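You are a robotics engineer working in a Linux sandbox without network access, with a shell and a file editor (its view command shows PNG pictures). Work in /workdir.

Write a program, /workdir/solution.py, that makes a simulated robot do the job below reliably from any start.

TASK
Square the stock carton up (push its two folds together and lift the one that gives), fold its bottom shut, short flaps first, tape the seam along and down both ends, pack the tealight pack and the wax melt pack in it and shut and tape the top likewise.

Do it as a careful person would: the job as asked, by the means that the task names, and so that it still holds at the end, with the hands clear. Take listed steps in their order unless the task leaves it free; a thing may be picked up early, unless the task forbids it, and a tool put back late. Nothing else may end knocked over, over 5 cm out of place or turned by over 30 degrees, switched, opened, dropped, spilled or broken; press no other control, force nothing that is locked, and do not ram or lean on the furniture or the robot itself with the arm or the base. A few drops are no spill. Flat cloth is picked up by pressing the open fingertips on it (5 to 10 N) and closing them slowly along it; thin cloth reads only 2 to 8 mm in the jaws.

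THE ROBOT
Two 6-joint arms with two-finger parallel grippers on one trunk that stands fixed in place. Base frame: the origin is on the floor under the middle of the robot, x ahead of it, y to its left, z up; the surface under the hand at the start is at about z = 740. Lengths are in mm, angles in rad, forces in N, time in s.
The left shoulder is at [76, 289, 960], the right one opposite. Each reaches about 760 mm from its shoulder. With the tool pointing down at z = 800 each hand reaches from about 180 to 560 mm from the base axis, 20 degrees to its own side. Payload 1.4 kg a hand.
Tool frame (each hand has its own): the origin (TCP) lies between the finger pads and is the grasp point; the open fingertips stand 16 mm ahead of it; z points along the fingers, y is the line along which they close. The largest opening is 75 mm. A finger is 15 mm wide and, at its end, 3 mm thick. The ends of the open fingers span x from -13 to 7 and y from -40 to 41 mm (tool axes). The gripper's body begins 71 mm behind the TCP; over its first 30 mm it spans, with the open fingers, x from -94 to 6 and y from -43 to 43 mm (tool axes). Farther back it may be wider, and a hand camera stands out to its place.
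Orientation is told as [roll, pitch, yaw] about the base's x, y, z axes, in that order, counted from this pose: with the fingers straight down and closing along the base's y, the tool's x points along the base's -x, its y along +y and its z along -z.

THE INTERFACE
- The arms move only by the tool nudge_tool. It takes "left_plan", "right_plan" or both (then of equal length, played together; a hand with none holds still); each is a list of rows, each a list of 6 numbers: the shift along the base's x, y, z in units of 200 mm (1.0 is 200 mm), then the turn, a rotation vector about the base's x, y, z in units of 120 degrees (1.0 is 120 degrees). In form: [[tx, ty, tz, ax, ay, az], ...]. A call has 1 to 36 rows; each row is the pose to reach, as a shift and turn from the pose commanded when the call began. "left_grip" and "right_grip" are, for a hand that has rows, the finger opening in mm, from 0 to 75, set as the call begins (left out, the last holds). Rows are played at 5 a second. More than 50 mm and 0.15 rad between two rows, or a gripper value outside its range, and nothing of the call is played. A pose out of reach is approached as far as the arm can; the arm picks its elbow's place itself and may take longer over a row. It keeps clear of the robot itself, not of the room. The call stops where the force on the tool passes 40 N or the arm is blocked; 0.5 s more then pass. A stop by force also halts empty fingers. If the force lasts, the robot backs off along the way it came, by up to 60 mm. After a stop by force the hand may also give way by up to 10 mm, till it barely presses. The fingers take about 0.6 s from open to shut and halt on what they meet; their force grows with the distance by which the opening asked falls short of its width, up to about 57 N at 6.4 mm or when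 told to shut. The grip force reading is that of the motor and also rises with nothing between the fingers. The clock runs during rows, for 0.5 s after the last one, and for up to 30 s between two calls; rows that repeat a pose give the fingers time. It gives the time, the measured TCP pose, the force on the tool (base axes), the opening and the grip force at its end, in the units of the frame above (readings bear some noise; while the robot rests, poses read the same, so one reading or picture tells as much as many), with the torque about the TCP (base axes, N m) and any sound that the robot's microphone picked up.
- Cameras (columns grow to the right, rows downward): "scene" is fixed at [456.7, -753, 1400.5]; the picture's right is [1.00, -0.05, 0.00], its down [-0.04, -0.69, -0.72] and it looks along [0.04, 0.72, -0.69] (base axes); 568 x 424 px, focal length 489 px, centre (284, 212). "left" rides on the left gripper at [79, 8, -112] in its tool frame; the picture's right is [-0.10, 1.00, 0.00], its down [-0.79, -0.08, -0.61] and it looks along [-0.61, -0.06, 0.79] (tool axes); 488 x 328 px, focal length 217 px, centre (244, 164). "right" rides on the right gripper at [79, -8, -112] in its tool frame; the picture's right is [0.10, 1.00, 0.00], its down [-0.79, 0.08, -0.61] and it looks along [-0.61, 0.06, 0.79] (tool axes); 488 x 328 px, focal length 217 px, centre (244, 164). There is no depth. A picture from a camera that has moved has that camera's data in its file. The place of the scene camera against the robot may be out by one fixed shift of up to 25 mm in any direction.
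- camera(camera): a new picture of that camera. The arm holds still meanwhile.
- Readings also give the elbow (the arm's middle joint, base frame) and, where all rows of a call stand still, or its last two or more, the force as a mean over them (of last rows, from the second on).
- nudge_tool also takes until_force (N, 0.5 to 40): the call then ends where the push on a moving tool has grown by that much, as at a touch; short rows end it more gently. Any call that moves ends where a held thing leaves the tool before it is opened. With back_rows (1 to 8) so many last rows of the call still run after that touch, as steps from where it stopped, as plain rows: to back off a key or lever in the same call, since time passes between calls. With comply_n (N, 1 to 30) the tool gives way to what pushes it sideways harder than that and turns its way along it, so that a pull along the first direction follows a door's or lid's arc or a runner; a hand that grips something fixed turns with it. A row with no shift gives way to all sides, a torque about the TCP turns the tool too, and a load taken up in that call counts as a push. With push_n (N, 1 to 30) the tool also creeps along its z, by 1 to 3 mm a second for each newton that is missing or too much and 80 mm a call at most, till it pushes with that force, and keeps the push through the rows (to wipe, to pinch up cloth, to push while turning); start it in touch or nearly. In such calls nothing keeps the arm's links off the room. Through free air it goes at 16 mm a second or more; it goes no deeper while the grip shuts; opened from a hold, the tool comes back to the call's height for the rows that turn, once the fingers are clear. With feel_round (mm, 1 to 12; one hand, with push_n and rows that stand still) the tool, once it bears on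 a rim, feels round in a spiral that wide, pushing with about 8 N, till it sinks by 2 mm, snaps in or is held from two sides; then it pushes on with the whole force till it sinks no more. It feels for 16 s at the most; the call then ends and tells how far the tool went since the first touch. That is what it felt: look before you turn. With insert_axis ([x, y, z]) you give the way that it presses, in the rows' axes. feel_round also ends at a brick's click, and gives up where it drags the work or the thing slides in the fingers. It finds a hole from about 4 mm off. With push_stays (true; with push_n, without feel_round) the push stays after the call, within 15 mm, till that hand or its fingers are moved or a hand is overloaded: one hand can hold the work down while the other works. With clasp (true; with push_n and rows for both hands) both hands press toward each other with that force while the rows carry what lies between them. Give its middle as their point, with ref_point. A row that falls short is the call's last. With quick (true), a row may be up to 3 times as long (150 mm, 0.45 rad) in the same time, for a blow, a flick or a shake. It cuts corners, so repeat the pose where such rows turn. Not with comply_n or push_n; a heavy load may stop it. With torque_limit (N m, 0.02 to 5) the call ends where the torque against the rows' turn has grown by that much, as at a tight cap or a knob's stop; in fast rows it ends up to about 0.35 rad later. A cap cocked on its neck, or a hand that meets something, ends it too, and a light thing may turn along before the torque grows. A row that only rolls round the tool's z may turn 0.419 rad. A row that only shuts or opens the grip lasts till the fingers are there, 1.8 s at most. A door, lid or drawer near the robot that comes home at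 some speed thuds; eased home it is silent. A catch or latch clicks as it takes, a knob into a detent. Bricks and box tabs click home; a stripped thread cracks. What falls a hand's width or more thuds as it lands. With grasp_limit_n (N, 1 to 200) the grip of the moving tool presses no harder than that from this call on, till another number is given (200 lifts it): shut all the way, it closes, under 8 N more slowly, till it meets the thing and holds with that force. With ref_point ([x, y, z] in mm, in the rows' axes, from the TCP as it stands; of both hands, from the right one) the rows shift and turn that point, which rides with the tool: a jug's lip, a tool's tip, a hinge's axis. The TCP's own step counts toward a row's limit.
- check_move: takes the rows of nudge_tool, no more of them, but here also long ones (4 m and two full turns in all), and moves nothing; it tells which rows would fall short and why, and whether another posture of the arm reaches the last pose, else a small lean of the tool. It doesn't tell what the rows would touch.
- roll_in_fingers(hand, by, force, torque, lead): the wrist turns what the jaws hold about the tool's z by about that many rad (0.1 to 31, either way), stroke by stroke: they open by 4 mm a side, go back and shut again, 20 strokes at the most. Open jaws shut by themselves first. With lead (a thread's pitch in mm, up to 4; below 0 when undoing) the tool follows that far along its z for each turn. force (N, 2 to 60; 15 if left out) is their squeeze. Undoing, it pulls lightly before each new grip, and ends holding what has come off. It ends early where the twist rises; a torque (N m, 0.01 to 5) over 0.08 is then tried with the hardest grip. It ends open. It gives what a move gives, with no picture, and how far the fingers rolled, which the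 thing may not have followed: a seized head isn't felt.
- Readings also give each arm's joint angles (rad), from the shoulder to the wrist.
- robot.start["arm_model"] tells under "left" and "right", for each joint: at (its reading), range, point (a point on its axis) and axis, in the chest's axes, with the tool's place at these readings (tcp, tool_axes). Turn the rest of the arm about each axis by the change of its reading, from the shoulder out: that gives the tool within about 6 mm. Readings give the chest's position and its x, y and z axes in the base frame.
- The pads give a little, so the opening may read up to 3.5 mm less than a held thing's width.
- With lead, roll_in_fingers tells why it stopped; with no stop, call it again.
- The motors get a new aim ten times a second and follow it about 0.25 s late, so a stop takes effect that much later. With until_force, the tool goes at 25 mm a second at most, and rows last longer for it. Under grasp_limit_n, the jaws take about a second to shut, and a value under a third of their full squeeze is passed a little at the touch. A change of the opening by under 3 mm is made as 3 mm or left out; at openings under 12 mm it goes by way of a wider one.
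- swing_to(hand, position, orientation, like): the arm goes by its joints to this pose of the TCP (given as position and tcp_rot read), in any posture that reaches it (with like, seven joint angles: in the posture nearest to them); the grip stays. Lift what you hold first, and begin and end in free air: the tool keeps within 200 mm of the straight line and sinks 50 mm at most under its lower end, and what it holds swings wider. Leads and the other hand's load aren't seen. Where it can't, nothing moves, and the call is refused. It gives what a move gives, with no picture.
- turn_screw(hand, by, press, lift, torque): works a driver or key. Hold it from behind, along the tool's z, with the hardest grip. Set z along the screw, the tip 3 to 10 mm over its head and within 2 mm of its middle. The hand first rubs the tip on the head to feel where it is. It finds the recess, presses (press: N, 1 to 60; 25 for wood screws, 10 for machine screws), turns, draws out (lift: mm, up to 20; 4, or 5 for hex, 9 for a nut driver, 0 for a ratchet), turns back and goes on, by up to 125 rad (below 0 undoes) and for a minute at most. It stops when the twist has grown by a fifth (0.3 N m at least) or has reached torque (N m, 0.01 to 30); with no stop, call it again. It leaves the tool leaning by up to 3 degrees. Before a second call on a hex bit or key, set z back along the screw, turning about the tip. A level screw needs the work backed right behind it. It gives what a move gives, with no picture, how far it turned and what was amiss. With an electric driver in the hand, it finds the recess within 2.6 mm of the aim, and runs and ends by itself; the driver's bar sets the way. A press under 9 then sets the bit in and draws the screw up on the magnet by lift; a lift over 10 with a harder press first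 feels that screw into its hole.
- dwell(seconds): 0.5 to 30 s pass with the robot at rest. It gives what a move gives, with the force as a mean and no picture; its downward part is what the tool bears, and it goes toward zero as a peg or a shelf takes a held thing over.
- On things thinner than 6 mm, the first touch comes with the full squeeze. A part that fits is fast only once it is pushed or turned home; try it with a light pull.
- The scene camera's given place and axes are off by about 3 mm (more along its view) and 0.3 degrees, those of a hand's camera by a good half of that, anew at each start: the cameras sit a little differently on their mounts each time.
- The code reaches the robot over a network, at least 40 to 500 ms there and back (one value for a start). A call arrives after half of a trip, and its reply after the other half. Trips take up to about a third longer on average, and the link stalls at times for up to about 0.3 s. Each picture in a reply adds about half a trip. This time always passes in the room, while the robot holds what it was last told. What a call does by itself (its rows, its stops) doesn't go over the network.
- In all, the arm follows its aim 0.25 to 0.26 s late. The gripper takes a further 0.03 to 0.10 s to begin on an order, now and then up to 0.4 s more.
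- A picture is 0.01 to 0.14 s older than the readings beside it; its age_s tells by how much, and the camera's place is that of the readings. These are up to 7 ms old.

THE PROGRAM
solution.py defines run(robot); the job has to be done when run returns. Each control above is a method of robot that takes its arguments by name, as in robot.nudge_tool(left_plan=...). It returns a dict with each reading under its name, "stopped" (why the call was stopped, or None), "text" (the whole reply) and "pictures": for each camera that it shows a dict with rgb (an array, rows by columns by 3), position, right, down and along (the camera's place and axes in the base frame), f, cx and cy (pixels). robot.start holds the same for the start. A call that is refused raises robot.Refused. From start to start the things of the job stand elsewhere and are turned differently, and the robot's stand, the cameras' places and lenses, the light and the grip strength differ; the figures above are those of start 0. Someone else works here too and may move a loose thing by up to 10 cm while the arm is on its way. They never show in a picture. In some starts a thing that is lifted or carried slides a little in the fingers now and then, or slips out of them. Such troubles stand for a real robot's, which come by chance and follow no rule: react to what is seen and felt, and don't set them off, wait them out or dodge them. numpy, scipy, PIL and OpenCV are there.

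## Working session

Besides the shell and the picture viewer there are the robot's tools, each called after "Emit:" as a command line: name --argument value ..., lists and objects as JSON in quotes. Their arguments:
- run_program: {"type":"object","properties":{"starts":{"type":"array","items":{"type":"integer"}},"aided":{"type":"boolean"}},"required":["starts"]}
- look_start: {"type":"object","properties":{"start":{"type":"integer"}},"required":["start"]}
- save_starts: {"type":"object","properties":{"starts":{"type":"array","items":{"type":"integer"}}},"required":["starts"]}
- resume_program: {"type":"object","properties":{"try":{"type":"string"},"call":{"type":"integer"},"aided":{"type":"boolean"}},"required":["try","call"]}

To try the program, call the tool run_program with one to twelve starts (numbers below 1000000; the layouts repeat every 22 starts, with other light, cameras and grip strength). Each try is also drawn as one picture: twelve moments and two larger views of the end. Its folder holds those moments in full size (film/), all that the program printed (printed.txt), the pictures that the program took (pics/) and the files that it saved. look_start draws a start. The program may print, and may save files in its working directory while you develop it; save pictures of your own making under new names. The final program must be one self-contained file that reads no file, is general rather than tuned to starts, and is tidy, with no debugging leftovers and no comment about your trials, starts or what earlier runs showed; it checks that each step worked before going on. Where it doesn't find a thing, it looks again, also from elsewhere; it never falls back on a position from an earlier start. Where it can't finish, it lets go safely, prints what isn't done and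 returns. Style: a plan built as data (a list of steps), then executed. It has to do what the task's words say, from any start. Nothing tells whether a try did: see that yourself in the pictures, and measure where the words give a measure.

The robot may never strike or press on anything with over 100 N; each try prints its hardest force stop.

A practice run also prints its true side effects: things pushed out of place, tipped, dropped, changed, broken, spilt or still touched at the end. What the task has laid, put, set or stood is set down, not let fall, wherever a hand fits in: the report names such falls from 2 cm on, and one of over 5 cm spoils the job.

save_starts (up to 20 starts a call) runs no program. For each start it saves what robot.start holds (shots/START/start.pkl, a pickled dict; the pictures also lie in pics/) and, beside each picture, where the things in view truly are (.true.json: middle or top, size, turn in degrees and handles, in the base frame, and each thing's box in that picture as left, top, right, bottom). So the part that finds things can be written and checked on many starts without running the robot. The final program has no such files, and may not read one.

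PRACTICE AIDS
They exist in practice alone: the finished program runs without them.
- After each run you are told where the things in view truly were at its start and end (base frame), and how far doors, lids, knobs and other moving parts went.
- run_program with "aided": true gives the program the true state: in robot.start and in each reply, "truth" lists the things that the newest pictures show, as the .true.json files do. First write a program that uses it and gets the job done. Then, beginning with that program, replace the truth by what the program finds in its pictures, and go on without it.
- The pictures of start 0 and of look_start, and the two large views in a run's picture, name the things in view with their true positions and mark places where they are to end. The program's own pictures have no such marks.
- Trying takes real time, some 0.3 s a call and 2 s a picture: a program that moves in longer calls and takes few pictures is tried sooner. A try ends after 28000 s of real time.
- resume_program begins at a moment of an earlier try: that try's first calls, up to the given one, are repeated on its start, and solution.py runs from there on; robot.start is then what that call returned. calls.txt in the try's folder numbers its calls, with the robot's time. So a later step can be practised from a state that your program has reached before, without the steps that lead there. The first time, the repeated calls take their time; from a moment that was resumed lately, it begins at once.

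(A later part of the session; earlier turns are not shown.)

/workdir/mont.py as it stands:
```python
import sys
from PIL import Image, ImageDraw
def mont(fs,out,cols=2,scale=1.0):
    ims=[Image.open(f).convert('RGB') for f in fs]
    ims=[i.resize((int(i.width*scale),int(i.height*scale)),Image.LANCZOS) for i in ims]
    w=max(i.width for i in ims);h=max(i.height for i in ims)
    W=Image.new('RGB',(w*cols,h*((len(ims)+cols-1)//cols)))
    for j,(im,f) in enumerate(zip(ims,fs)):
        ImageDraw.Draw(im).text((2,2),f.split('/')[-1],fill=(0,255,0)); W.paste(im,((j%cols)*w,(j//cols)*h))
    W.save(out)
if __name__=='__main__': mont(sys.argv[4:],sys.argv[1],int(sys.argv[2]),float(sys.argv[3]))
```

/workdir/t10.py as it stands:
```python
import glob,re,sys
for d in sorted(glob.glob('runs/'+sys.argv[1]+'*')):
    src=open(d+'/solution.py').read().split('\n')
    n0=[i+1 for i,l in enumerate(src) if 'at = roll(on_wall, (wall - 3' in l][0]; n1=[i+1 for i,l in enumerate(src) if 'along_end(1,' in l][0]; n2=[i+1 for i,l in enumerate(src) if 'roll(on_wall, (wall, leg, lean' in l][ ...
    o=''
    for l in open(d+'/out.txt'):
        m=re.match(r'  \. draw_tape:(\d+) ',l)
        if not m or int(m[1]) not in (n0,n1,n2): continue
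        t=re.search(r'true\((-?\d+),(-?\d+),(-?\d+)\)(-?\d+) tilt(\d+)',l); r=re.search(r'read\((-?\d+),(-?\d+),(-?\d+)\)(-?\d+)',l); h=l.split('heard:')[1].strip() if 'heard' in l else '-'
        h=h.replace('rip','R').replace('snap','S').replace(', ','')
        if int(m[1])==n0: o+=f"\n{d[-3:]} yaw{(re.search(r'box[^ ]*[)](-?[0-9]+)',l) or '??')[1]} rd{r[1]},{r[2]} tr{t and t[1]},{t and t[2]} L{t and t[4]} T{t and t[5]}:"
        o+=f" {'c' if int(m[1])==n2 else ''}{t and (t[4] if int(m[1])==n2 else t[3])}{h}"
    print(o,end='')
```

```bash
cd /workdir && python3 t10.py 084; python3 t11.py 084
```

```text
220 yaw58 rd122,-6 tr126,-0 L58 T89: -20R -38- -56R c49- c42- c34S
220 yaw58 rd127,-28 tr127,-2 L57 T88: -26R -37- -57RSR c48- c42S
221 yaw55 rd123,-5 tr127,0 L58 T89: -21R -35R -55R c48- c42S
221 yaw55 rd124,-7 tr127,2 L58 T88: -23R -37- -57RSR c49- c42S
222 yaw58 rd122,-17 tr127,-1 L56 T89: -21R -35R -54R c48- c42S
222 yaw57 rd124,-8 tr127,-5 L56 T89: -23R -37R -56RSR c48- c41S
223 yaw57 rd126,-5 tr128,4 L56 T88: -23R -35- -56R c48- c40S
223 yaw56 rd126,-8 tr126,1 L57 T88: -25R -38- -59RSR c48- c41S
224 yaw56 rd126,-5 tr125,2 L58 T89: -18R -33R -53R c49- c41S
224 yaw57 rd129,-4 tr127,-1 L58 T88: -22R -37- -55RSR c48- c42S
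225 yaw59 rd128,-21 tr126,7 L56 T87: -24R -39- -57R c48- c40S
225 yaw61 rd127,-6 tr127,3 L56 T87: -26R -43R -69SR c48- c41S
226 yaw57 rd127,-5 tr127,4 L57 T89: -22R -35- -55R c48- c41S
226 yaw57 rd133,-9 tr127,1 L56 T89: -21R -36R -53R c48SR
227 yaw61 rd143,-12 tr126,16 L60 T86: -18R -31R -51R c50- c43- c35S
227 yaw57 rd143,-13 tr127,14 L60 T86: -22R -30R -50R c50SR
228 yaw59 rd125,-9 tr127,3 L56 T89: -23R -36- -58R c48- c41S
228 yaw60 rd128,-13 tr126,4 L57 T88: -28R -41- -59RSR c47- c41S
229 yaw57 rd129,-10 tr127,8 L57 T88: -20R -33R -53R c48- c42- c34S
229 yaw56 rd130,-8 tr129,4 L57 T88: -22R -35R -55RSR c48- c42S
230 yaw57 rd123,-9 tr126,2 L57 T89: -20R -32R -53R c48- c41S
230 yaw56 rd124,-8 tr127,-3 L57 T89: -26R -38- -57RSR c48- c42S
231 yaw54 rd111,-7 tr127,-11 L54 T89: -25R -38- -59R c46- c39S
231 yaw53 rd110,-21 tr127,-12 L54 T89: -30- -45R -62SR c46- c39S220 -2! -1 -2 -2 -3 -2 -4 -3 -4 -4 0
220 -1 2 0 -1 0 -1 -1 -2 0 -2 -2
221 0! 2 1 0 1 -1 -2 -1 -2 -1 0
221 2 3 2 1 1 1 0 -1 0 0 2
222 -1! -1 -2 -3 -3 -2 -2 -3 -3 -2 -1
222 -1 0 -2 -2 -3 -3 -3 -6 -5 -6 -5
223 5! 3 1 0 0 -1 -1 0 1 2 4
223 -1 -1 -3 0 0 -1 -2 -3 0 -1 1
224 1! 2 1 2 1 1 1 0 0 2 2
224 0 0 -1 -1 -3 -1 -2 -3 -3 -3 -1
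225 5! 2 2 2 2 2 2 2 1 4 7
225 2 1 0 1 1 0 0 1 3 2 3
226 -1! 1 -2 0 -2 0 -1 0 -2 1 4
226 0 0 0 0 -2 -1 -2 -3 -3 -2 1
227 -1! -1 -3 1 2 4 6 7 8 12 16
227 -1 0 -3! -1 0 2 3 6 6 10 14
228 2! 2 1 1 1 1 -1 0 -1 1 3
228 2 2 1 3 3 3 2 1 4 3 4
229 1! 1 1 2 2 2 2 3 3 5 8
229 1 2 1 1 1 1 2 1 2 1 4
230 2 3 1 1 0 1 1 0 0 1 2
230 2 2 0 0 -1 -2 -2 -3 -3 -3 -3
231 3 3 2 0 -1 -3 -5 -6 -9 -9 -11
231 2 2 1 0 -1 -3 -4 -6 -7 -10 -12!
bottom true [ 1.2  1.3  0.1  0.3  0.   0.2 -0.3 -0.1 -0.7  1.   2.8] [2.2 1.5 1.7 1.5 1.8 2.  2.8 3.1 3.9 4.9 6.1]
read [-1.3 -1.8 -1.5 -1.4 -2.7 -4.6 -6.1 -6.2 -7.9 -7.3 -9.2] [5.  5.2 4.7 5.3 4.8 4.8 4.7 5.  5.4 5.1 5. ]
diff sd [5.9 5.3 5.1 5.6 5.5 5.8 6.4 6.9 8.  8.7 8.9]
all true [ 0.9  1.2 -0.1  0.2 -0.2 -0.1 -0.5 -0.8 -0.6  0.   1.7] [1.9 1.4 1.6 1.4 1.7 1.9 2.5 3.3 3.8 4.9 6.1]
read [ -2.1  -2.5  -2.3  -2.2  -3.2  -4.8  -6.1  -7.3  -8.1  -8.4 -10.2] [6.1 5.9 5.6 6.1 5.8 5.6 5.5 5.5 5.7 5.5 5.9]
diff sd [6.3 6.1 5.9 6.1 6.2 6.  6.4 6.8 7.7 8.1 8.3]
along [-125.7  -94.5  -82.8  -52.7  -25.     8.3   34.4   60.5   83.3  101.8  126.8] min step [26.  7. 27. 23. 29. 22. 22. 17. 13. 20.]
```

```bash
cd /workdir && cat src/h_tape.py src/i_plan.py
```

```text
    # ------------------------------------------------------------ taping

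    def hold_down(self):
        arms, carton = self.arms, self.carton
        arms.travel({LEFT: over_seam(carton, 70, 100)}, grip=75)
        self.confirm_carton(LEFT)
        arms.go({LEFT: [over_seam(carton, 70, 50), over_seam(carton, 70, 22, 3)]}, step=15)
        require(arms.tip(LEFT)[2] > carton.top[2] + 14 or max(carton.flaps[2:]) > 65, "the long flaps don't carry the fingers")
        arms.go({LEFT: over_seam(carton, 70, 0, HOLD_DOWN)}, step=8, hold=2, grip=45)
        require(arms.tip(LEFT)[2] < carton.top[2] + 14, "the flaps don't go down")

    def draw_tape(self):
        """Rolls one strip up the right end, along the seam and down the left end, and cuts it there.

        The left hand keeps the flaps down and the carton in its place.
        """
        arms, carton = self.arms, self.carton
        axes = np.column_stack([carton.along, carton.away, Z])
        origin, trim = carton.top.copy(), np.zeros(3)
        wall, deck, leg = END_WALL + ROLLER_RADIUS, ROLLER_RADIUS, -54
        in_air, on_top, on_wall = vec(1, 1, 1), vec(1, 0, 0), vec(0, 0, 1)

        def aim(along, height, lean, push=0.0, press=0.0):
            gun = gun_standing(origin + axes @ (vec(along, 0, height) + trim), carton.along, lean)
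            return bearing_gun(slipped(gun, -self.slip), 0, axes @ vec(push, 0, -press))

        def roll(free, *stops, step=10, left=None):
            """Takes the roller through the stops and trims what it then lacks in the free directions."""
            arms.go({RIGHT: [aim(*stop) for stop in stops], **({LEFT: left} if left else {})}, step=step, turn=0.08)
            p, R = slipped(gun_in_hand(arms.pose(RIGHT)), self.slip)
            at = axes.T @ (p + R @ ROLLER - origin)
            trim[:] += 0.6 * np.clip(vec(stops[-1][0], 0, stops[-1][1]) - at, -10, 10) * free
            return at

        def along_top(*places):
            return [roll(on_top, (along, deck, np.interp(along, (-100, -25, 100), (0, 10, 52)), 0, TOP_PRESS))
                    for along in places][-1]

        def along_end(side, lean, *heights):
            """Rolls along an end wall; while the tape isn't heard to run, again, harder and a little to either side."""
            arms.heard, middle = "", trim[1]
            for height in heights[1:]:
                roll(on_wall, (side * wall, height, lean, -side * WALL_PRESS))
            for aside in (10, -10):
                if "rip" not in arms.heard:
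                    trim[1] = middle + aside
                    roll(0, *[(side * wall, height, lean, -side * 2) for height in heights[::-1]])
                    roll(on_wall, *[(side * wall, height, lean, -side * MOST_WALL_PRESS) for height in heights])
            trim[1] = middle

        roll(in_air, (-150, 0, -8), step=25)
        roll(in_air, (-142, leg, -8), step=15)
        at = roll(on_wall, (-wall, leg, -8), (-wall, leg, -8, WALL_PRESS),
                  left=[arms.aim[LEFT], over_seam(carton, 70, 0, HOLD_DOWN, -5)])
        require(abs(at[0] + wall) < 38, "the roller doesn't meet the carton's end")
        origin += (at[0] + wall - 4) * carton.along
        along_end(-1, -8, leg, -32, -10)
        roll(0, (-wall, -8, -8, 1), (-wall, 10, -8), (-116, 21, -5), (-103, 19, -2), left=over_seam(carton, 70, 0, HOLD_DOWN))
        at = along_top(-100)
        require(abs(at[2] - deck) < 16, "the roller doesn't get on top")
        origin[2] += at[2] - deck + 2
        along_top(-75, -50, -25)

        arms.go({LEFT: [over_seam(carton, 70, 0, 3), over_seam(carton, 85, 28)]}, step=15)
        arms.go({LEFT: [beside_seam(carton, 60, 50, aside=80), beside_seam(carton, 32, 25)]}, grip=0)
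        arms.go({LEFT: beside_seam(carton, 32, 0, 3)}, step=10, hold=1)
        arms.go({LEFT: beside_seam(carton, 32, 0, HOLD_DOWN)}, step=10)
        origin += 6 * carton.along
        along_top(0, 28, 55, 80)
        for _ in range(3):
            along_top(100)
            roll(0, (104, deck, 53, 0, 2), (118, 11, 54), (130, 0, 55), (131, -20, 55))
            at = roll(on_wall, (wall - 3, -20, 55), (wall, -22, 55, -WALL_PRESS),
                      left=[arms.aim[LEFT], beside_seam(carton, 32, 0, HOLD_DOWN, 4)])
            if at[2] < -4:
                break
            origin += 10 * carton.along - 4 * Z
            trim[2] = 0
        else:
            raise Trouble("the roller doesn't get round the corner")
        along_end(1, 55, -22, -38, leg)
        arms.heard = ""
        for lean in (46, 39, 32, 25):
            roll(on_wall, (wall, leg, lean, -4.5))
            if "snap" in arms.heard:
                break
        roll(0, (wall + 8, leg, lean), (155, leg, lean), (168, -20, 25), (168, 45, 12),
             left=beside_seam(carton, 32, 0, HOLD_DOWN), step=15)
        arms.go({LEFT: [beside_seam(carton, 32, 0, 2), beside_seam(carton, 32, 40), beside_seam(carton, 85, 80, aside=110)]},
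                step=15)

    def is_taped(self, x, y):
        """Turns the shut carton straight and tells whether tape covers its seam and both ends."""
        self.turn_to(x, y, 0)
        return min(tape_cover(self.see_carton(), self.carton)) > 0.7

    def seal(self, x, y, yaw):
        """Tapes the carton, turned so that both arms reach along its seam, and looks the strip over."""
        if max(self.carton.flaps[2:]) > 80 and self.is_taped(x, y):
            return
        self.ready_gun()
        if min(self.carton.flaps[2:]) < FOLDED:
            self.fold_long_flaps(x, y, yaw)
        self.turn_to(x, y, yaw)
        require(min(self.carton.flaps[2:]) > FOLDED, "the long flaps stand open")
        self.hold_down()
        self.take_gun(0)
        arms, carton, lay_gun = self.arms, self.carton, self.set_down
        start = bearing_gun(gun_standing(carton.top - 170 * carton.along + 70 * Z, carton.along, -5))

        def carry_back():
            p, R = gun_in_hand(arms.pose(RIGHT))
            roller = p + R @ ROLLER - carton.top
            p = p + (np.copysign(30, roller @ carton.along) * carton.along - 25 * carton.away) * (roller[2] < 0)
            arms.go({RIGHT: [bearing_gun((p + up * Z, R)) for up in (0, max(0, 70 - roller[2]))]}, step=15)
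            arms.travel({RIGHT: start}, step=25, turn=0.1)
            self.set_down = lay_gun
            lay_gun()

        arms.travel({RIGHT: start}, step=25, turn=0.1)
        self.set_down = carry_back
        self.see_slip(0)
        require(abs(self.slip[2]) < 12, "the tape gun has sagged in the fingers")
        self.draw_tape()
        carry_back()
        self.see_carton(carton.changed(flaps=SHUT))
        require(self.is_taped(x, y), "the tape doesn't cover the seam and both ends")

    # ------------------------------------------------------------ leaving off

    def back_off(self):
        """Sets down what is held, lets go of the carton and draws the hands back."""
        arms = self.arms
        holding = [hand for hand in HANDS if self.set_down and arms.holds(hand) and arms.opening(hand) > 12]
        trouble = holding and self.attempt(self.set_down)
        for hand in set(HANDS) - set(holding):
            p, R = arms.pose(hand)
            arms.go({hand: (p, R)}, grip=min(75, arms.opening(hand) + 15), hold=2, grasp_limit_n=200)
            if p[2] < CLEAR_HEIGHT:
                arms.go({hand: [within_reach(hand, (p - 50 * R[:, 2] + up * Z, R)) for up in (10, 70)]}, step=20)
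        require(not trouble, trouble)
        self.set_down = None

    def clear_hands(self):
        self.arms.travel(each(resting))


PLAN = [
    ("find the things", Job.survey),
    ("set the packs aside", Job.set_packs_aside),
    ("slide the flat carton into place", Job.slide_flat),
    ("lay the tape gun ready", Job.ready_gun),
    ("square the carton up", Job.square_up),
    ("stand it bottom up", Job.stand_up, *FOLDING_PLACE),
    ("fold the bottom's short flaps", Job.fold_bottom_short_flaps),
    ("fold the bottom's long flaps", Job.fold_long_flaps, *BOTTOM_PLACE),
    ("tape the bottom", Job.seal, *BOTTOM_PLACE),
    ("lay the carton on its side", Job.lay_down),
    ("stand it on its bottom", Job.stand_up, *PACKING_PLACE),
    ("spread the top's short flaps", Job.spread_short_flaps),
    ("pack the tealight pack", Job.put_in, "tealight", 37),
    ("pack the wax melt pack", Job.put_in, "wax melt", -29),
    ("fold the top's short flaps", Job.fold_top_short_flaps),
    ("fold the top's long flaps", Job.fold_long_flaps, *TOP_PLACE),
    ("tape the top", Job.seal, *TOP_PLACE),
    ("put the tape gun back", Job.return_gun),
]
ATTEMPTS = 4


def carry_out(job, name, step, *arguments):
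    """Tries a step till it has worked, and tells whether it did.

    After each failure it sees how things stand, and will push flaps a little harder.
    """
    for failures in range(ATTEMPTS):
        job.effort = 1 + 0.12 * failures
        trouble = job.attempt(step, job, *arguments)
        if trouble is None:
            return True
        print(f"Could not {name}: {trouble}")
        if all(job.attempt(job.back_off) for _ in range(ATTEMPTS)):
            return False
        if job.carton is not None:
            job.attempt(job.see_carton)
    job.attempt(job.return_gun)
    return False


def run(robot):
    job = Job(robot)
    for index, entry in enumerate(PLAN):
        if not carry_out(job, *entry):
            print("Not done:", "; ".join(name for name, *_ in PLAN[index:]))
            break
    if job.set_down is None:
        job.attempt(job.clear_hands)
```

```bash
cd /workdir && grep -n "==" runs/084_start224/out.txt | cut -c1-220; ls runs/084_start224 | head -20
```

```text
1:== 0 find the things call 0 t0 real 0 cpu 0
12:== 1 set the packs aside call 15 t21 real 72 cpu 13
52:== 2 slide the flat carton into place call 54 t116 real 140 cpu 14
76:== 3 lay the tape gun ready call 84 t160 real 176 cpu 15
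88:== 4 square the carton up call 95 t179 real 194 cpu 17
100:== 5 stand it bottom up call 110 t213 real 228 cpu 17
119:== 6 fold the bottom's short flaps call 130 t252 real 279 cpu 18
145:== 7 fold the bottom's long flaps call 161 t310 real 339 cpu 18
166:== 8 tape the bottom call 185 t359 real 384 cpu 19
227:== 9 lay the carton on its side call 248 t500 real 562 cpu 22
236:== 10 stand it on its bottom call 258 t520 real 579 cpu 23
255:== 11 spread the top's short flaps call 278 t558 real 629 cpu 23
265:== 12 pack the tealight pack call 289 t575 real 647 cpu 24
286:== 13 pack the wax melt pack call 310 t613 real 683 cpu 24
307:== 14 fold the top's short flaps call 331 t651 real 721 cpu 25
326:== 15 fold the top's long flaps call 352 t712 real 796 cpu 26
347:== 16 tape the top call 376 t761 real 843 cpu 27
413:== 16 tape the top call 444 t908 real 1075 cpu 30
417:== 17 put the tape gun back call 447 t911 real 1078 cpu 31
432:== end call 461 real 1106
calls.txt
film
film.png
log.pkl
out.txt
pics
printed.txt
solution.py
states.pkl
```

```bash
cd /workdir && sed -n 385,418p runs/084_start224/out.txt | cut -c1-260; ls runs/084_start224/pics | tail -20; grep -n "def tape_cover" -A40 src/c_things.py
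```

```text
  . draw_tape:1576 c414 t853 |L(486,127,935) e(0,-1,-1) F(-2,-2,-3) w0.0/42 read(190,8,45)12 true(191,3,35)12 tilt90 box(490,-26)57 a88 95/90/90/90 
  . carry_back:1602 c415 t854 |R(339,94,1120) e(1,1,-44) F(-1,0,-9) w21.8/54 read(191,9,71)11 true(194,5,61)11 tilt90 
  . carry_back:1603 c416 t859 |R(685,-144,1107) e(5,-2,-42) F(-13,-1,-7) w21.8/55 read(-169,-2,67)-6 true(-165,-4,61)-7 tilt89 
  . lay_gun:1129 c417 t865 |R(439,-558,873) e(-11,-3,-14) F(-8,8,-4) w21.8/54 
 slip #110 (3,4,1) q0.73 TRUE centre (4,4,-0) handle (-90,-14,-1) tilt 1
  . lay_gun:1133 c419 t869 |R(437,-559,762) e(-3,-3,2) F(-2,2,4) w21.8/54 
  . lay_gun:1134 c420 t872 |R(437,-560,762) e(-3,-3,2) F(0,0,0) w59.8/0 
  . lay_gun:1136 c421 t873 |R(440,-561,860) e(0,-4,-2) F(-3,3,-3) w59.8/0 
 gun #111 q0.99 (467,-507,44) TRUE (466,-503,769) 44.0 tilt 0
  . see_carton:967 c423 t880 |L(392,114,1006) e(-2,1,-1) F(8,-3,4) w0.0/42 |R(392,-165,1005) e(-1,-1,-2) F(4,2,2) w59.8/0 
 carton #113 see_ q0.88 (495,-25,794) yaw 56 skew -2 (88,89,86,89) TRUE (491,-26,792) yaw 57 up (-0,0,100) a 88 top 95/90/90/90 bot 90/90/90/90
  . clasp:1262 c426 t885 |L(351,72,928) e(1,0,-0) F(5,-2,1) w0.0/42 |R(627,-131,920) e(-0,-0,-0) F(-8,1,1) w0.0/42 
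 conf #115 q0.82 (0,-3,0,2,-1,0,3,-0) TRUE (491,-26,792) yaw 57 up (-0,0,100) a 88 top 95/90/90/90 bot 90/90/90/90
  . clasp:1264 c429 t887 |L(389,50,818) e(-0,1,0) F(-6,2,1) w0.0/42 |R(590,-106,805) e(-2,-1,-6) F(11,-1,-3) w0.0/42 
  . clasp:1265 c430 t890 |L(398,47,824) e(-46,25,-39) F(-15,9,3) w0.0/41 |R(582,-103,810) e(44,-32,4) F(14,-7,-2) w0.0/41 
  . turn_to:1280 c431 t894 |L(475,83,821) e(1,31,-14) F(-9,8,3) w0.0/42 |R(480,-154,813) e(10,-36,-20) F(5,-7,-4) w0.0/41 
  . turn_to:1282 c432 t896 |L(477,114,813) e(-3,0,-4) F(5,-2,-2) w0.0/42 |R(474,-179,811) e(-6,-2,-7) F(2,0,-3) w0.0/42 
  . turn_to:1283 c433 t897 |L(438,141,917) e(1,1,1) F(4,-2,0) w0.0/42 |R(438,-204,918) e(0,1,2) F(6,0,1) w0.0/42 
  . see_carton:967 c434 t900 |L(383,107,1009) e(0,-0,1) F(-7,4,-5) w0.0/42 |R(384,-171,1008) e(1,0,1) F(-5,-3,-4) w0.0/42 
 carton #117 see_ q0.75 (470,-34,794) yaw -2 skew -4 (86,89,96,87) TRUE (475,-35,792) yaw 1 up (-0,0,100) a 88 top 95/90/90/90 bot 90/90/90/90
  . see_carton:967 c437 t903 |L(367,106,1007) e(-0,1,-1) F(5,-2,2) w0.0/42 |R(367,-173,1007) e(-0,-0,-1) F(4,0,3) w0.0/41 
 carton #119 see_ q0.73 (468,-34,794) yaw -2 skew -4 (87,90,96,80) TRUE (475,-35,792) yaw 1 up (-0,0,100) a 88 top 95/90/90/90 bot 90/90/90/90
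 tape [1.0, 1.0, 0.12] []
PRINT Could not tape the top: the tape doesn't cover the seam and both ends
  . back_off:1625 c440 t905 |R(366,-173,1006) e(-1,-0,-0) F(0,0,-1) w15.0/0 
  . back_off:1625 c441 t906 |L(365,107,1005) e(-1,1,-1) F(1,-1,-0) w15.0/0 
  . see_carton:967 c442 t908 |L(364,106,1006) e(-1,1,-2) F(2,-0,-0) w15.0/0 |R(365,-173,1006) e(-0,-1,-1) F(3,1,2) w15.0/0 
 carton #121 see_ q0.70 (469,-34,794) yaw -2 skew -4 (86,91,98,85) TRUE (475,-35,792) yaw 1 up (-0,0,100) a 88 top 95/90/90/90 bot 90/90/90/90
== 16 tape the top call 444 t908 real 1075 cpu 30
  . see_carton:967 c445 t911 |L(365,106,1006) e(-2,1,-1) F(-3,1,-2) w15.0/0 |R(365,-174,1007) e(-1,-0,-1) F(4,0,0) w15.0/0 
 carton #123 see_ q0.72 (470,-35,794) yaw -2 skew -4 (86,91,98,91) TRUE (475,-35,792) yaw 1 up (-0,0,100) a 88 top 95/90/90/90 bot 90/90/90/90
 tape [1.0, 1.0, 0.75] []
== 17 put the tape gun back call 447 t911 real 1078 cpu 31
  . take_gun:1103 c448 t916 |R(440,-561,863) e(1,-4,1) F(-2,2,-0) w60.2/0 
486_right.json
486_right.png
488_left.json
488_left.png
489_right.json
489_right.png
493_left.json
493_left.png
494_right.json
494_right.png
496_left.json
496_left.png
498_right.json
498_right.png
500_right.json
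500_right.png
507_right.json
507_right.png
511_right.json
511_right.png
122:def tape_cover(views, carton):
123-    """The taped share of the seam and of the stretch down each end."""
124-    seam = carton.top + np.linspace(-100, 100, 21)[:, None] * carton.along
125-    shares = [tape_on(views, seam, carton.away, Z).mean()]
126-    for side in (1, -1):
127-        end = carton.top + side * (HALF_LONG + CARD_THICK) * carton.along - np.linspace(12, 40, 8)[:, None] * Z
128-        shares.append(tape_on(views, end, carton.away, side * carton.along).mean())
129-    return shares
130-
131-
132-class Pack:
133-    """A pack by its colour and size, lying at values = (x, y, heading of its length)."""
134-
135-    def __init__(self, name, colour, size):
136-        self.name, self.colour, self.size = name, colour, vec(*size)
137-        self.values, self.floor = [None] * 3, TABLE
138-
139-    @property
140-    def centre(self):
141-        return vec(*self.values[:2], self.floor + self.size[2] / 2)
142-
143-    @property
144-    def axis(self):
145-        return rot(Z, self.values[2]) @ X
146-
147-    def model(self, values):
148-        body = block(vec(*values[:2], self.floor + self.size[2] / 2), *(rot(Z, values[2]) * self.size / 2).T)
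149-        return [((self.colour,), (PALE, FLOOR, CARD), [body])]
150-
151-    def sits_at(self, view, seat):
152-        """Whether the held pack still has its seat: its middle along the tool's x and z, and its tilt."""
153-        def model(values):
154-            p, R = view.pose
155-            body = block(p + R @ vec(values[0], 0, values[1]), *(R @ rot(Y, values[2]) * self.size / 2).T)
156-            return [((self.colour,), (PALE, FLOOR, CARD), [body])]
157-
158-        values, agreement = fit([view], model, seat, vec(12, 4, 6))
159-        return agreement > 0.5 and all(abs(values - seat) < (15, 10, 10))
160-
161-    def find(self, views):
162-        """Looks for it as it lay, and then tipped over."""
```

```bash
cd /workdir && ls runs/084_start224/pics/*.png | tail -22; sed -n 95,130p src/c_things.py; sed -n 347,386p runs/084_start224/out.txt | cut -c1-250
```

```text
runs/084_start224/pics/422_left.png
runs/084_start224/pics/423_right.png
runs/084_start224/pics/425_left.png
runs/084_start224/pics/430_right.png
runs/084_start224/pics/435_right.png
runs/084_start224/pics/468_right.png
runs/084_start224/pics/472_right.png
runs/084_start224/pics/474_left.png
runs/084_start224/pics/475_right.png
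runs/084_start224/pics/477_left.png
runs/084_start224/pics/478_right.png
runs/084_start224/pics/485_left.png
runs/084_start224/pics/486_right.png
runs/084_start224/pics/488_left.png
runs/084_start224/pics/489_right.png
runs/084_start224/pics/493_left.png
runs/084_start224/pics/494_right.png
runs/084_start224/pics/496_left.png
runs/084_start224/pics/498_right.png
runs/084_start224/pics/500_right.png
runs/084_start224/pics/507_right.png
runs/084_start224/pics/511_right.png
    for view in views:
        pixels = view.project(spots)
        light, classes = view.sample(view.light, pixels, cv2.INTER_LINEAR), view.sample(view.classes, pixels)
        dips += [1 - row.min() / row.max() for row, kinds in zip(light, classes) if kinds[0] == kinds[-1] == CARD]
    return np.mean(dips or [0])


def find_table_edge(views):
    """How far ahead of the robot the table's near edge lies."""
    xs = np.arange(170, 520, 4.0)
    spots = np.array([[(x, y, TABLE) for y in np.arange(-450, 450, 10.0)] for x in xs])
    classes = np.hstack([view.sample(view.classes, view.project(spots)) for view in views])
    balance = (classes == FLOOR).sum(1) - (classes == PALE).sum(1).astype(float)
    return xs[np.argmax(np.cumsum(balance))]


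def tape_on(views, spots, sideways, facing):
    """Which of these spots, on a face of the carton, are redder than the card to both sides of them."""
    samples = spots[:, None] + sideways * vec(-52, -9, 9, 52)[:, None]
    taped = np.zeros(len(spots), bool)
    for view in views:
        if unit(view.centre - spots.mean(0)) @ facing > 0.15:
            red = view.sample(view.redness, view.project(samples))
            taped |= red[:, 1:3].min(1) > np.maximum(red[:, ::3].max(1), 0.1) + 0.03
    return taped


def tape_cover(views, carton):
    """The taped share of the seam and of the stretch down each end."""
    seam = carton.top + np.linspace(-100, 100, 21)[:, None] * carton.along
    shares = [tape_on(views, seam, carton.away, Z).mean()]
    for side in (1, -1):
        end = carton.top + side * (HALF_LONG + CARD_THICK) * carton.along - np.linspace(12, 40, 8)[:, None] * Z
        shares.append(tape_on(views, end, carton.away, side * carton.along).mean())
    return shares

== 16 tape the top call 376 t761 real 843 cpu 27
  . hold_down:1492 c377 t764 |L(428,19,960) e(-1,-1,-1) F(4,-4,2) w75.1/0 box(490,-26)57 a88 95/89/49/48 
 conf #107 q0.97 (0,-2,0,-1,-1,-0,-6,-2) TRUE (490,-26,793) yaw 57 up (-0,0,100) a 88 top 95/89/49/48 bot 90/90/90/90
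  . hold_down:1494 c379 t766 |L(430,18,884) e(13,-10,19) F(-2,1,6) w75.1/0 box(490,-26)57 a88 95/89/61/62 
  . hold_down:1496 c380 t771 |L(415,30,850) e(86,-66,86) F(-4,3,25) w44.5/0 box(490,-25)57 a88 95/90/90/90 
  . take_gun:1103 c381 t778 |R(441,-556,864) e(1,-1,2) F(-4,3,-1) w59.8/0 
 gun #108 q0.98 (467,-506,44) TRUE (466,-501,769) 45.0 tilt 0
  . take_gun:1113 c383 t781 |R(438,-558,762) e(-2,-1,-0) F(2,-2,0) w59.8/0 
  . take_gun:1115 c384 t783 |R(438,-558,762) e(-2,-2,-0) F(0,-1,2) w21.8/54 
  . take_gun:1118 c385 t785 |R(440,-560,850) e(-10,-5,-16) F(-0,1,-6) w21.8/54 
  . seal:1607 c386 t793 |R(682,-140,1115) e(2,2,-33) F(2,-1,-2) w21.8/54 
 slip #109 (5,2,-1) q0.77 TRUE centre (10,-4,5) handle (-84,-21,4) tilt 90
  . draw_tape:1538 c388 t794 |R(676,-134,1041) e(-1,1,-40) F(1,-1,-1) w21.8/54 read(-147,4,2)-9 true(-146,-1,-3)-9 tilt90 box(490,-26)57 a88 95/90/90/90 
  . draw_tape:1539 c389 t796 |R(671,-132,989) e(-4,-1,-38) F(2,0,-1) w21.8/54 read(-141,2,-49)-9 true(-139,-3,-54)-9 tilt90 box(490,-26)57 a88 95/90/90/90 
  . draw_tape:1540 c390 t798 |R(656,-118,986) e(33,-34,-3) F(13,-4,-5) w21.8/54 |L(418,27,853) e(61,-48,79) F(-8,6,23) w44.5/0 read(-118,5,-51)-10 true(-126,-0,-57)-9 tilt90 box(490,-26)57 a88 95/90/90/90 heard: rip
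  . draw_tape:1544 c391 t800 |R(652,-116,1005) e(34,-34,-8) F(8,-4,-8) w22.1/54 read(-116,5,-32)-9 true(-126,0,-41)-7 tilt90 box(490,-26)57 a88 95/90/90/90 heard: snap, rip
  . draw_tape:1544 c392 t801 |R(653,-115,1034) e(35,-33,-6) F(5,-4,-8) w22.1/54 read(-116,6,-4)-9 true(-127,2,-13)-7 tilt90 box(490,-26)57 a88 95/90/90/90 heard: rip
  . draw_tape:1545 c393 t805 |R(621,-95,1070) e(0,1,-40) F(12,0,-5) w21.8/54 |L(415,30,849) e(87,-66,86) F(-2,1,26) w44.5/0 read(-99,7,26)-3 true(-100,2,19)-3 tilt90 box(490,-26)57 a88 95/90/90/90 
  . draw_tape:1546 c394 t807 |R(616,-93,1056) e(8,-1,40) F(4,-1,8) w21.8/53 read(-95,4,12)-3 true(-95,-0,10)-3 tilt90 box(490,-26)57 a88 95/90/90/90 heard: rip
  . draw_tape:1549 c395 t809 |R(587,-74,1060) e(12,-3,47) F(5,-0,4) w21.8/54 read(-82,5,13)4 true(-83,-1,10)4 tilt90 box(490,-26)57 a88 95/90/90/90 heard: rip
  . draw_tape:1549 c396 t811 |R(552,-52,1061) e(14,-3,51) F(6,0,6) w21.8/55 read(-53,4,13)7 true(-54,-1,10)7 tilt90 box(490,-26)57 a88 95/90/90/90 heard: rip
  . draw_tape:1549 c397 t812 |R(516,-28,1062) e(14,-2,54) F(6,0,4) w21.8/54 read(-22,3,13)11 true(-26,-3,10)11 tilt90 box(490,-26)57 a88 95/90/90/90 heard: rip
  . draw_tape:1551 c398 t816 |L(417,26,889) e(2,-2,1) F(5,-4,-1) w44.9/0 read(-21,3,13)11 true(-24,-2,10)11 tilt90 box(490,-26)57 a88 95/90/90/90 
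  . draw_tape:1552 c399 t820 |L(502,55,882) e(1,0,0) F(-9,1,3) w0.0/42 read(-21,3,13)11 true(-24,-2,10)11 tilt90 box(490,-26)57 a88 95/90/90/90 
  . draw_tape:1553 c400 t821 |L(498,55,854) e(0,-2,14) F(-1,1,5) w0.0/42 read(-21,3,13)11 true(-24,-2,10)11 tilt90 box(490,-26)57 a88 95/90/90/90 
  . draw_tape:1554 c401 t824 |L(497,56,849) e(34,-29,106) F(-2,2,23) w0.0/41 read(-21,3,13)11 true(-25,-2,10)11 tilt90 box(490,-26)57 a88 95/90/90/90 
  . draw_tape:1556 c402 t826 |R(464,7,1059) e(17,1,61) F(5,1,6) w21.8/54 read(13,2,13)19 true(9,-1,10)19 tilt90 box(490,-26)57 a88 95/90/90/90 heard: rip
  . draw_tape:1556 c403 t828 |R(414,39,1051) e(17,3,65) F(3,1,5) w21.8/54 read(41,-0,13)28 true(35,-2,10)29 tilt89 box(490,-26)57 a88 95/90/90/90 heard: rip
  . draw_tape:1556 c404 t830 |R(366,70,1038) e(14,4,62) F(1,0,6) w21.8/54 read(70,-2,12)37 true(63,-3,9)38 tilt89 box(490,-26)57 a88 95/90/90/90 heard: rip
  . draw_tape:1556 c405 t832 |R(327,97,1020) e(14,3,53) F(2,1,6) w21.8/54 read(91,-2,10)46 true(82,-3,8)47 tilt89 box(490,-26)57 a88 95/90/90/90 heard: rip
  . draw_tape:1558 c406 t834 |R(294,119,1004) e(11,1,44) F(0,-4,6) w21.8/54 read(113,-4,9)53 true(103,-3,8)54 tilt88 box(490,-26)57 a88 95/90/90/90 heard: rip
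  . draw_tape:1559 c407 t838 |R(256,149,976) e(-1,-2,-32) F(0,2,0) w21.8/54 read(157,9,-15)54 true(151,4,-21)55 tilt90 box(490,-26)57 a88 95/90/90/90 
  . draw_tape:1560 c408 t840 |R(272,135,967) e(-24,17,-28) F(-4,2,-0) w21.8/54 |L(494,56,847) e(47,-32,106) F(5,0,22) w0.0/42 read(129,-4,-17)57 true(127,-1,-22)58 tilt88 box(490,-26)57 a88 95/90/90/90 heard: rip
  . draw_tape:1568 c409 t841 |R(272,136,951) e(-24,18,-24) F(-4,2,-0) w21.8/54 read(129,-2,-33)57 true(127,-1,-37)58 tilt89 box(490,-26)57 a88 95/90/90/90 
  . draw_tape:1568 c410 t842 |R(272,136,934) e(-24,18,-22) F(-4,3,1) w21.8/54 read(130,-2,-51)57 true(127,-1,-55)58 tilt89 box(490,-26)57 a88 95/90/90/90 heard: rip, snap, rip
  . draw_tape:1571 c411 t843 |R(290,122,951) e(-14,5,-32) F(-2,5,-11) w21.8/54 read(130,-2,-54)48 true(127,-2,-61)48 tilt89 box(490,-26)57 a88 95/90/90/90 
  . draw_tape:1571 c412 t844 |R(307,112,965) e(-15,6,-36) F(-1,7,-7) w21.8/54 read(130,-0,-54)41 true(128,-2,-60)42 tilt89 box(490,-26)57 a88 95/90/90/90 heard: snap
  . draw_tape:1574 c413 t848 |R(338,93,1094) e(-2,-0,-45) F(-2,-1,-9) w21.8/54 |L(498,56,849) e(35,-30,106) F(1,3,21) w0.0/41 read(190,8,45)12 true(191,3,35)12 tilt90 box(490,-26)57 a88 95/90/90/90 
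  . draw_tape:1576 c414 t853 |L(486,127,935) e(0,-1,-1) F(-2,-2,-3) w0.0/42 read(190,8,45)12 true(191,3,35)12 tilt90 box(490,-26)57 a88 95/90/90/90 
  . carry_back:1602 c415 t854 |R(339,94,1120) e(1,1,-44) F(-1,0,-9) w21.8/54 read(191,9,71)11 true(194,5,61)11 tilt90 
```

```bash
cd /workdir && python3 mont.py v/a.png 2 1.6 runs/084_start224/pics/489_right.png runs/084_start224/pics/488_left.png runs/084_start224/pics/494_right.png runs/084_start224/pics/478_right.png
```

```text
(no output)
```

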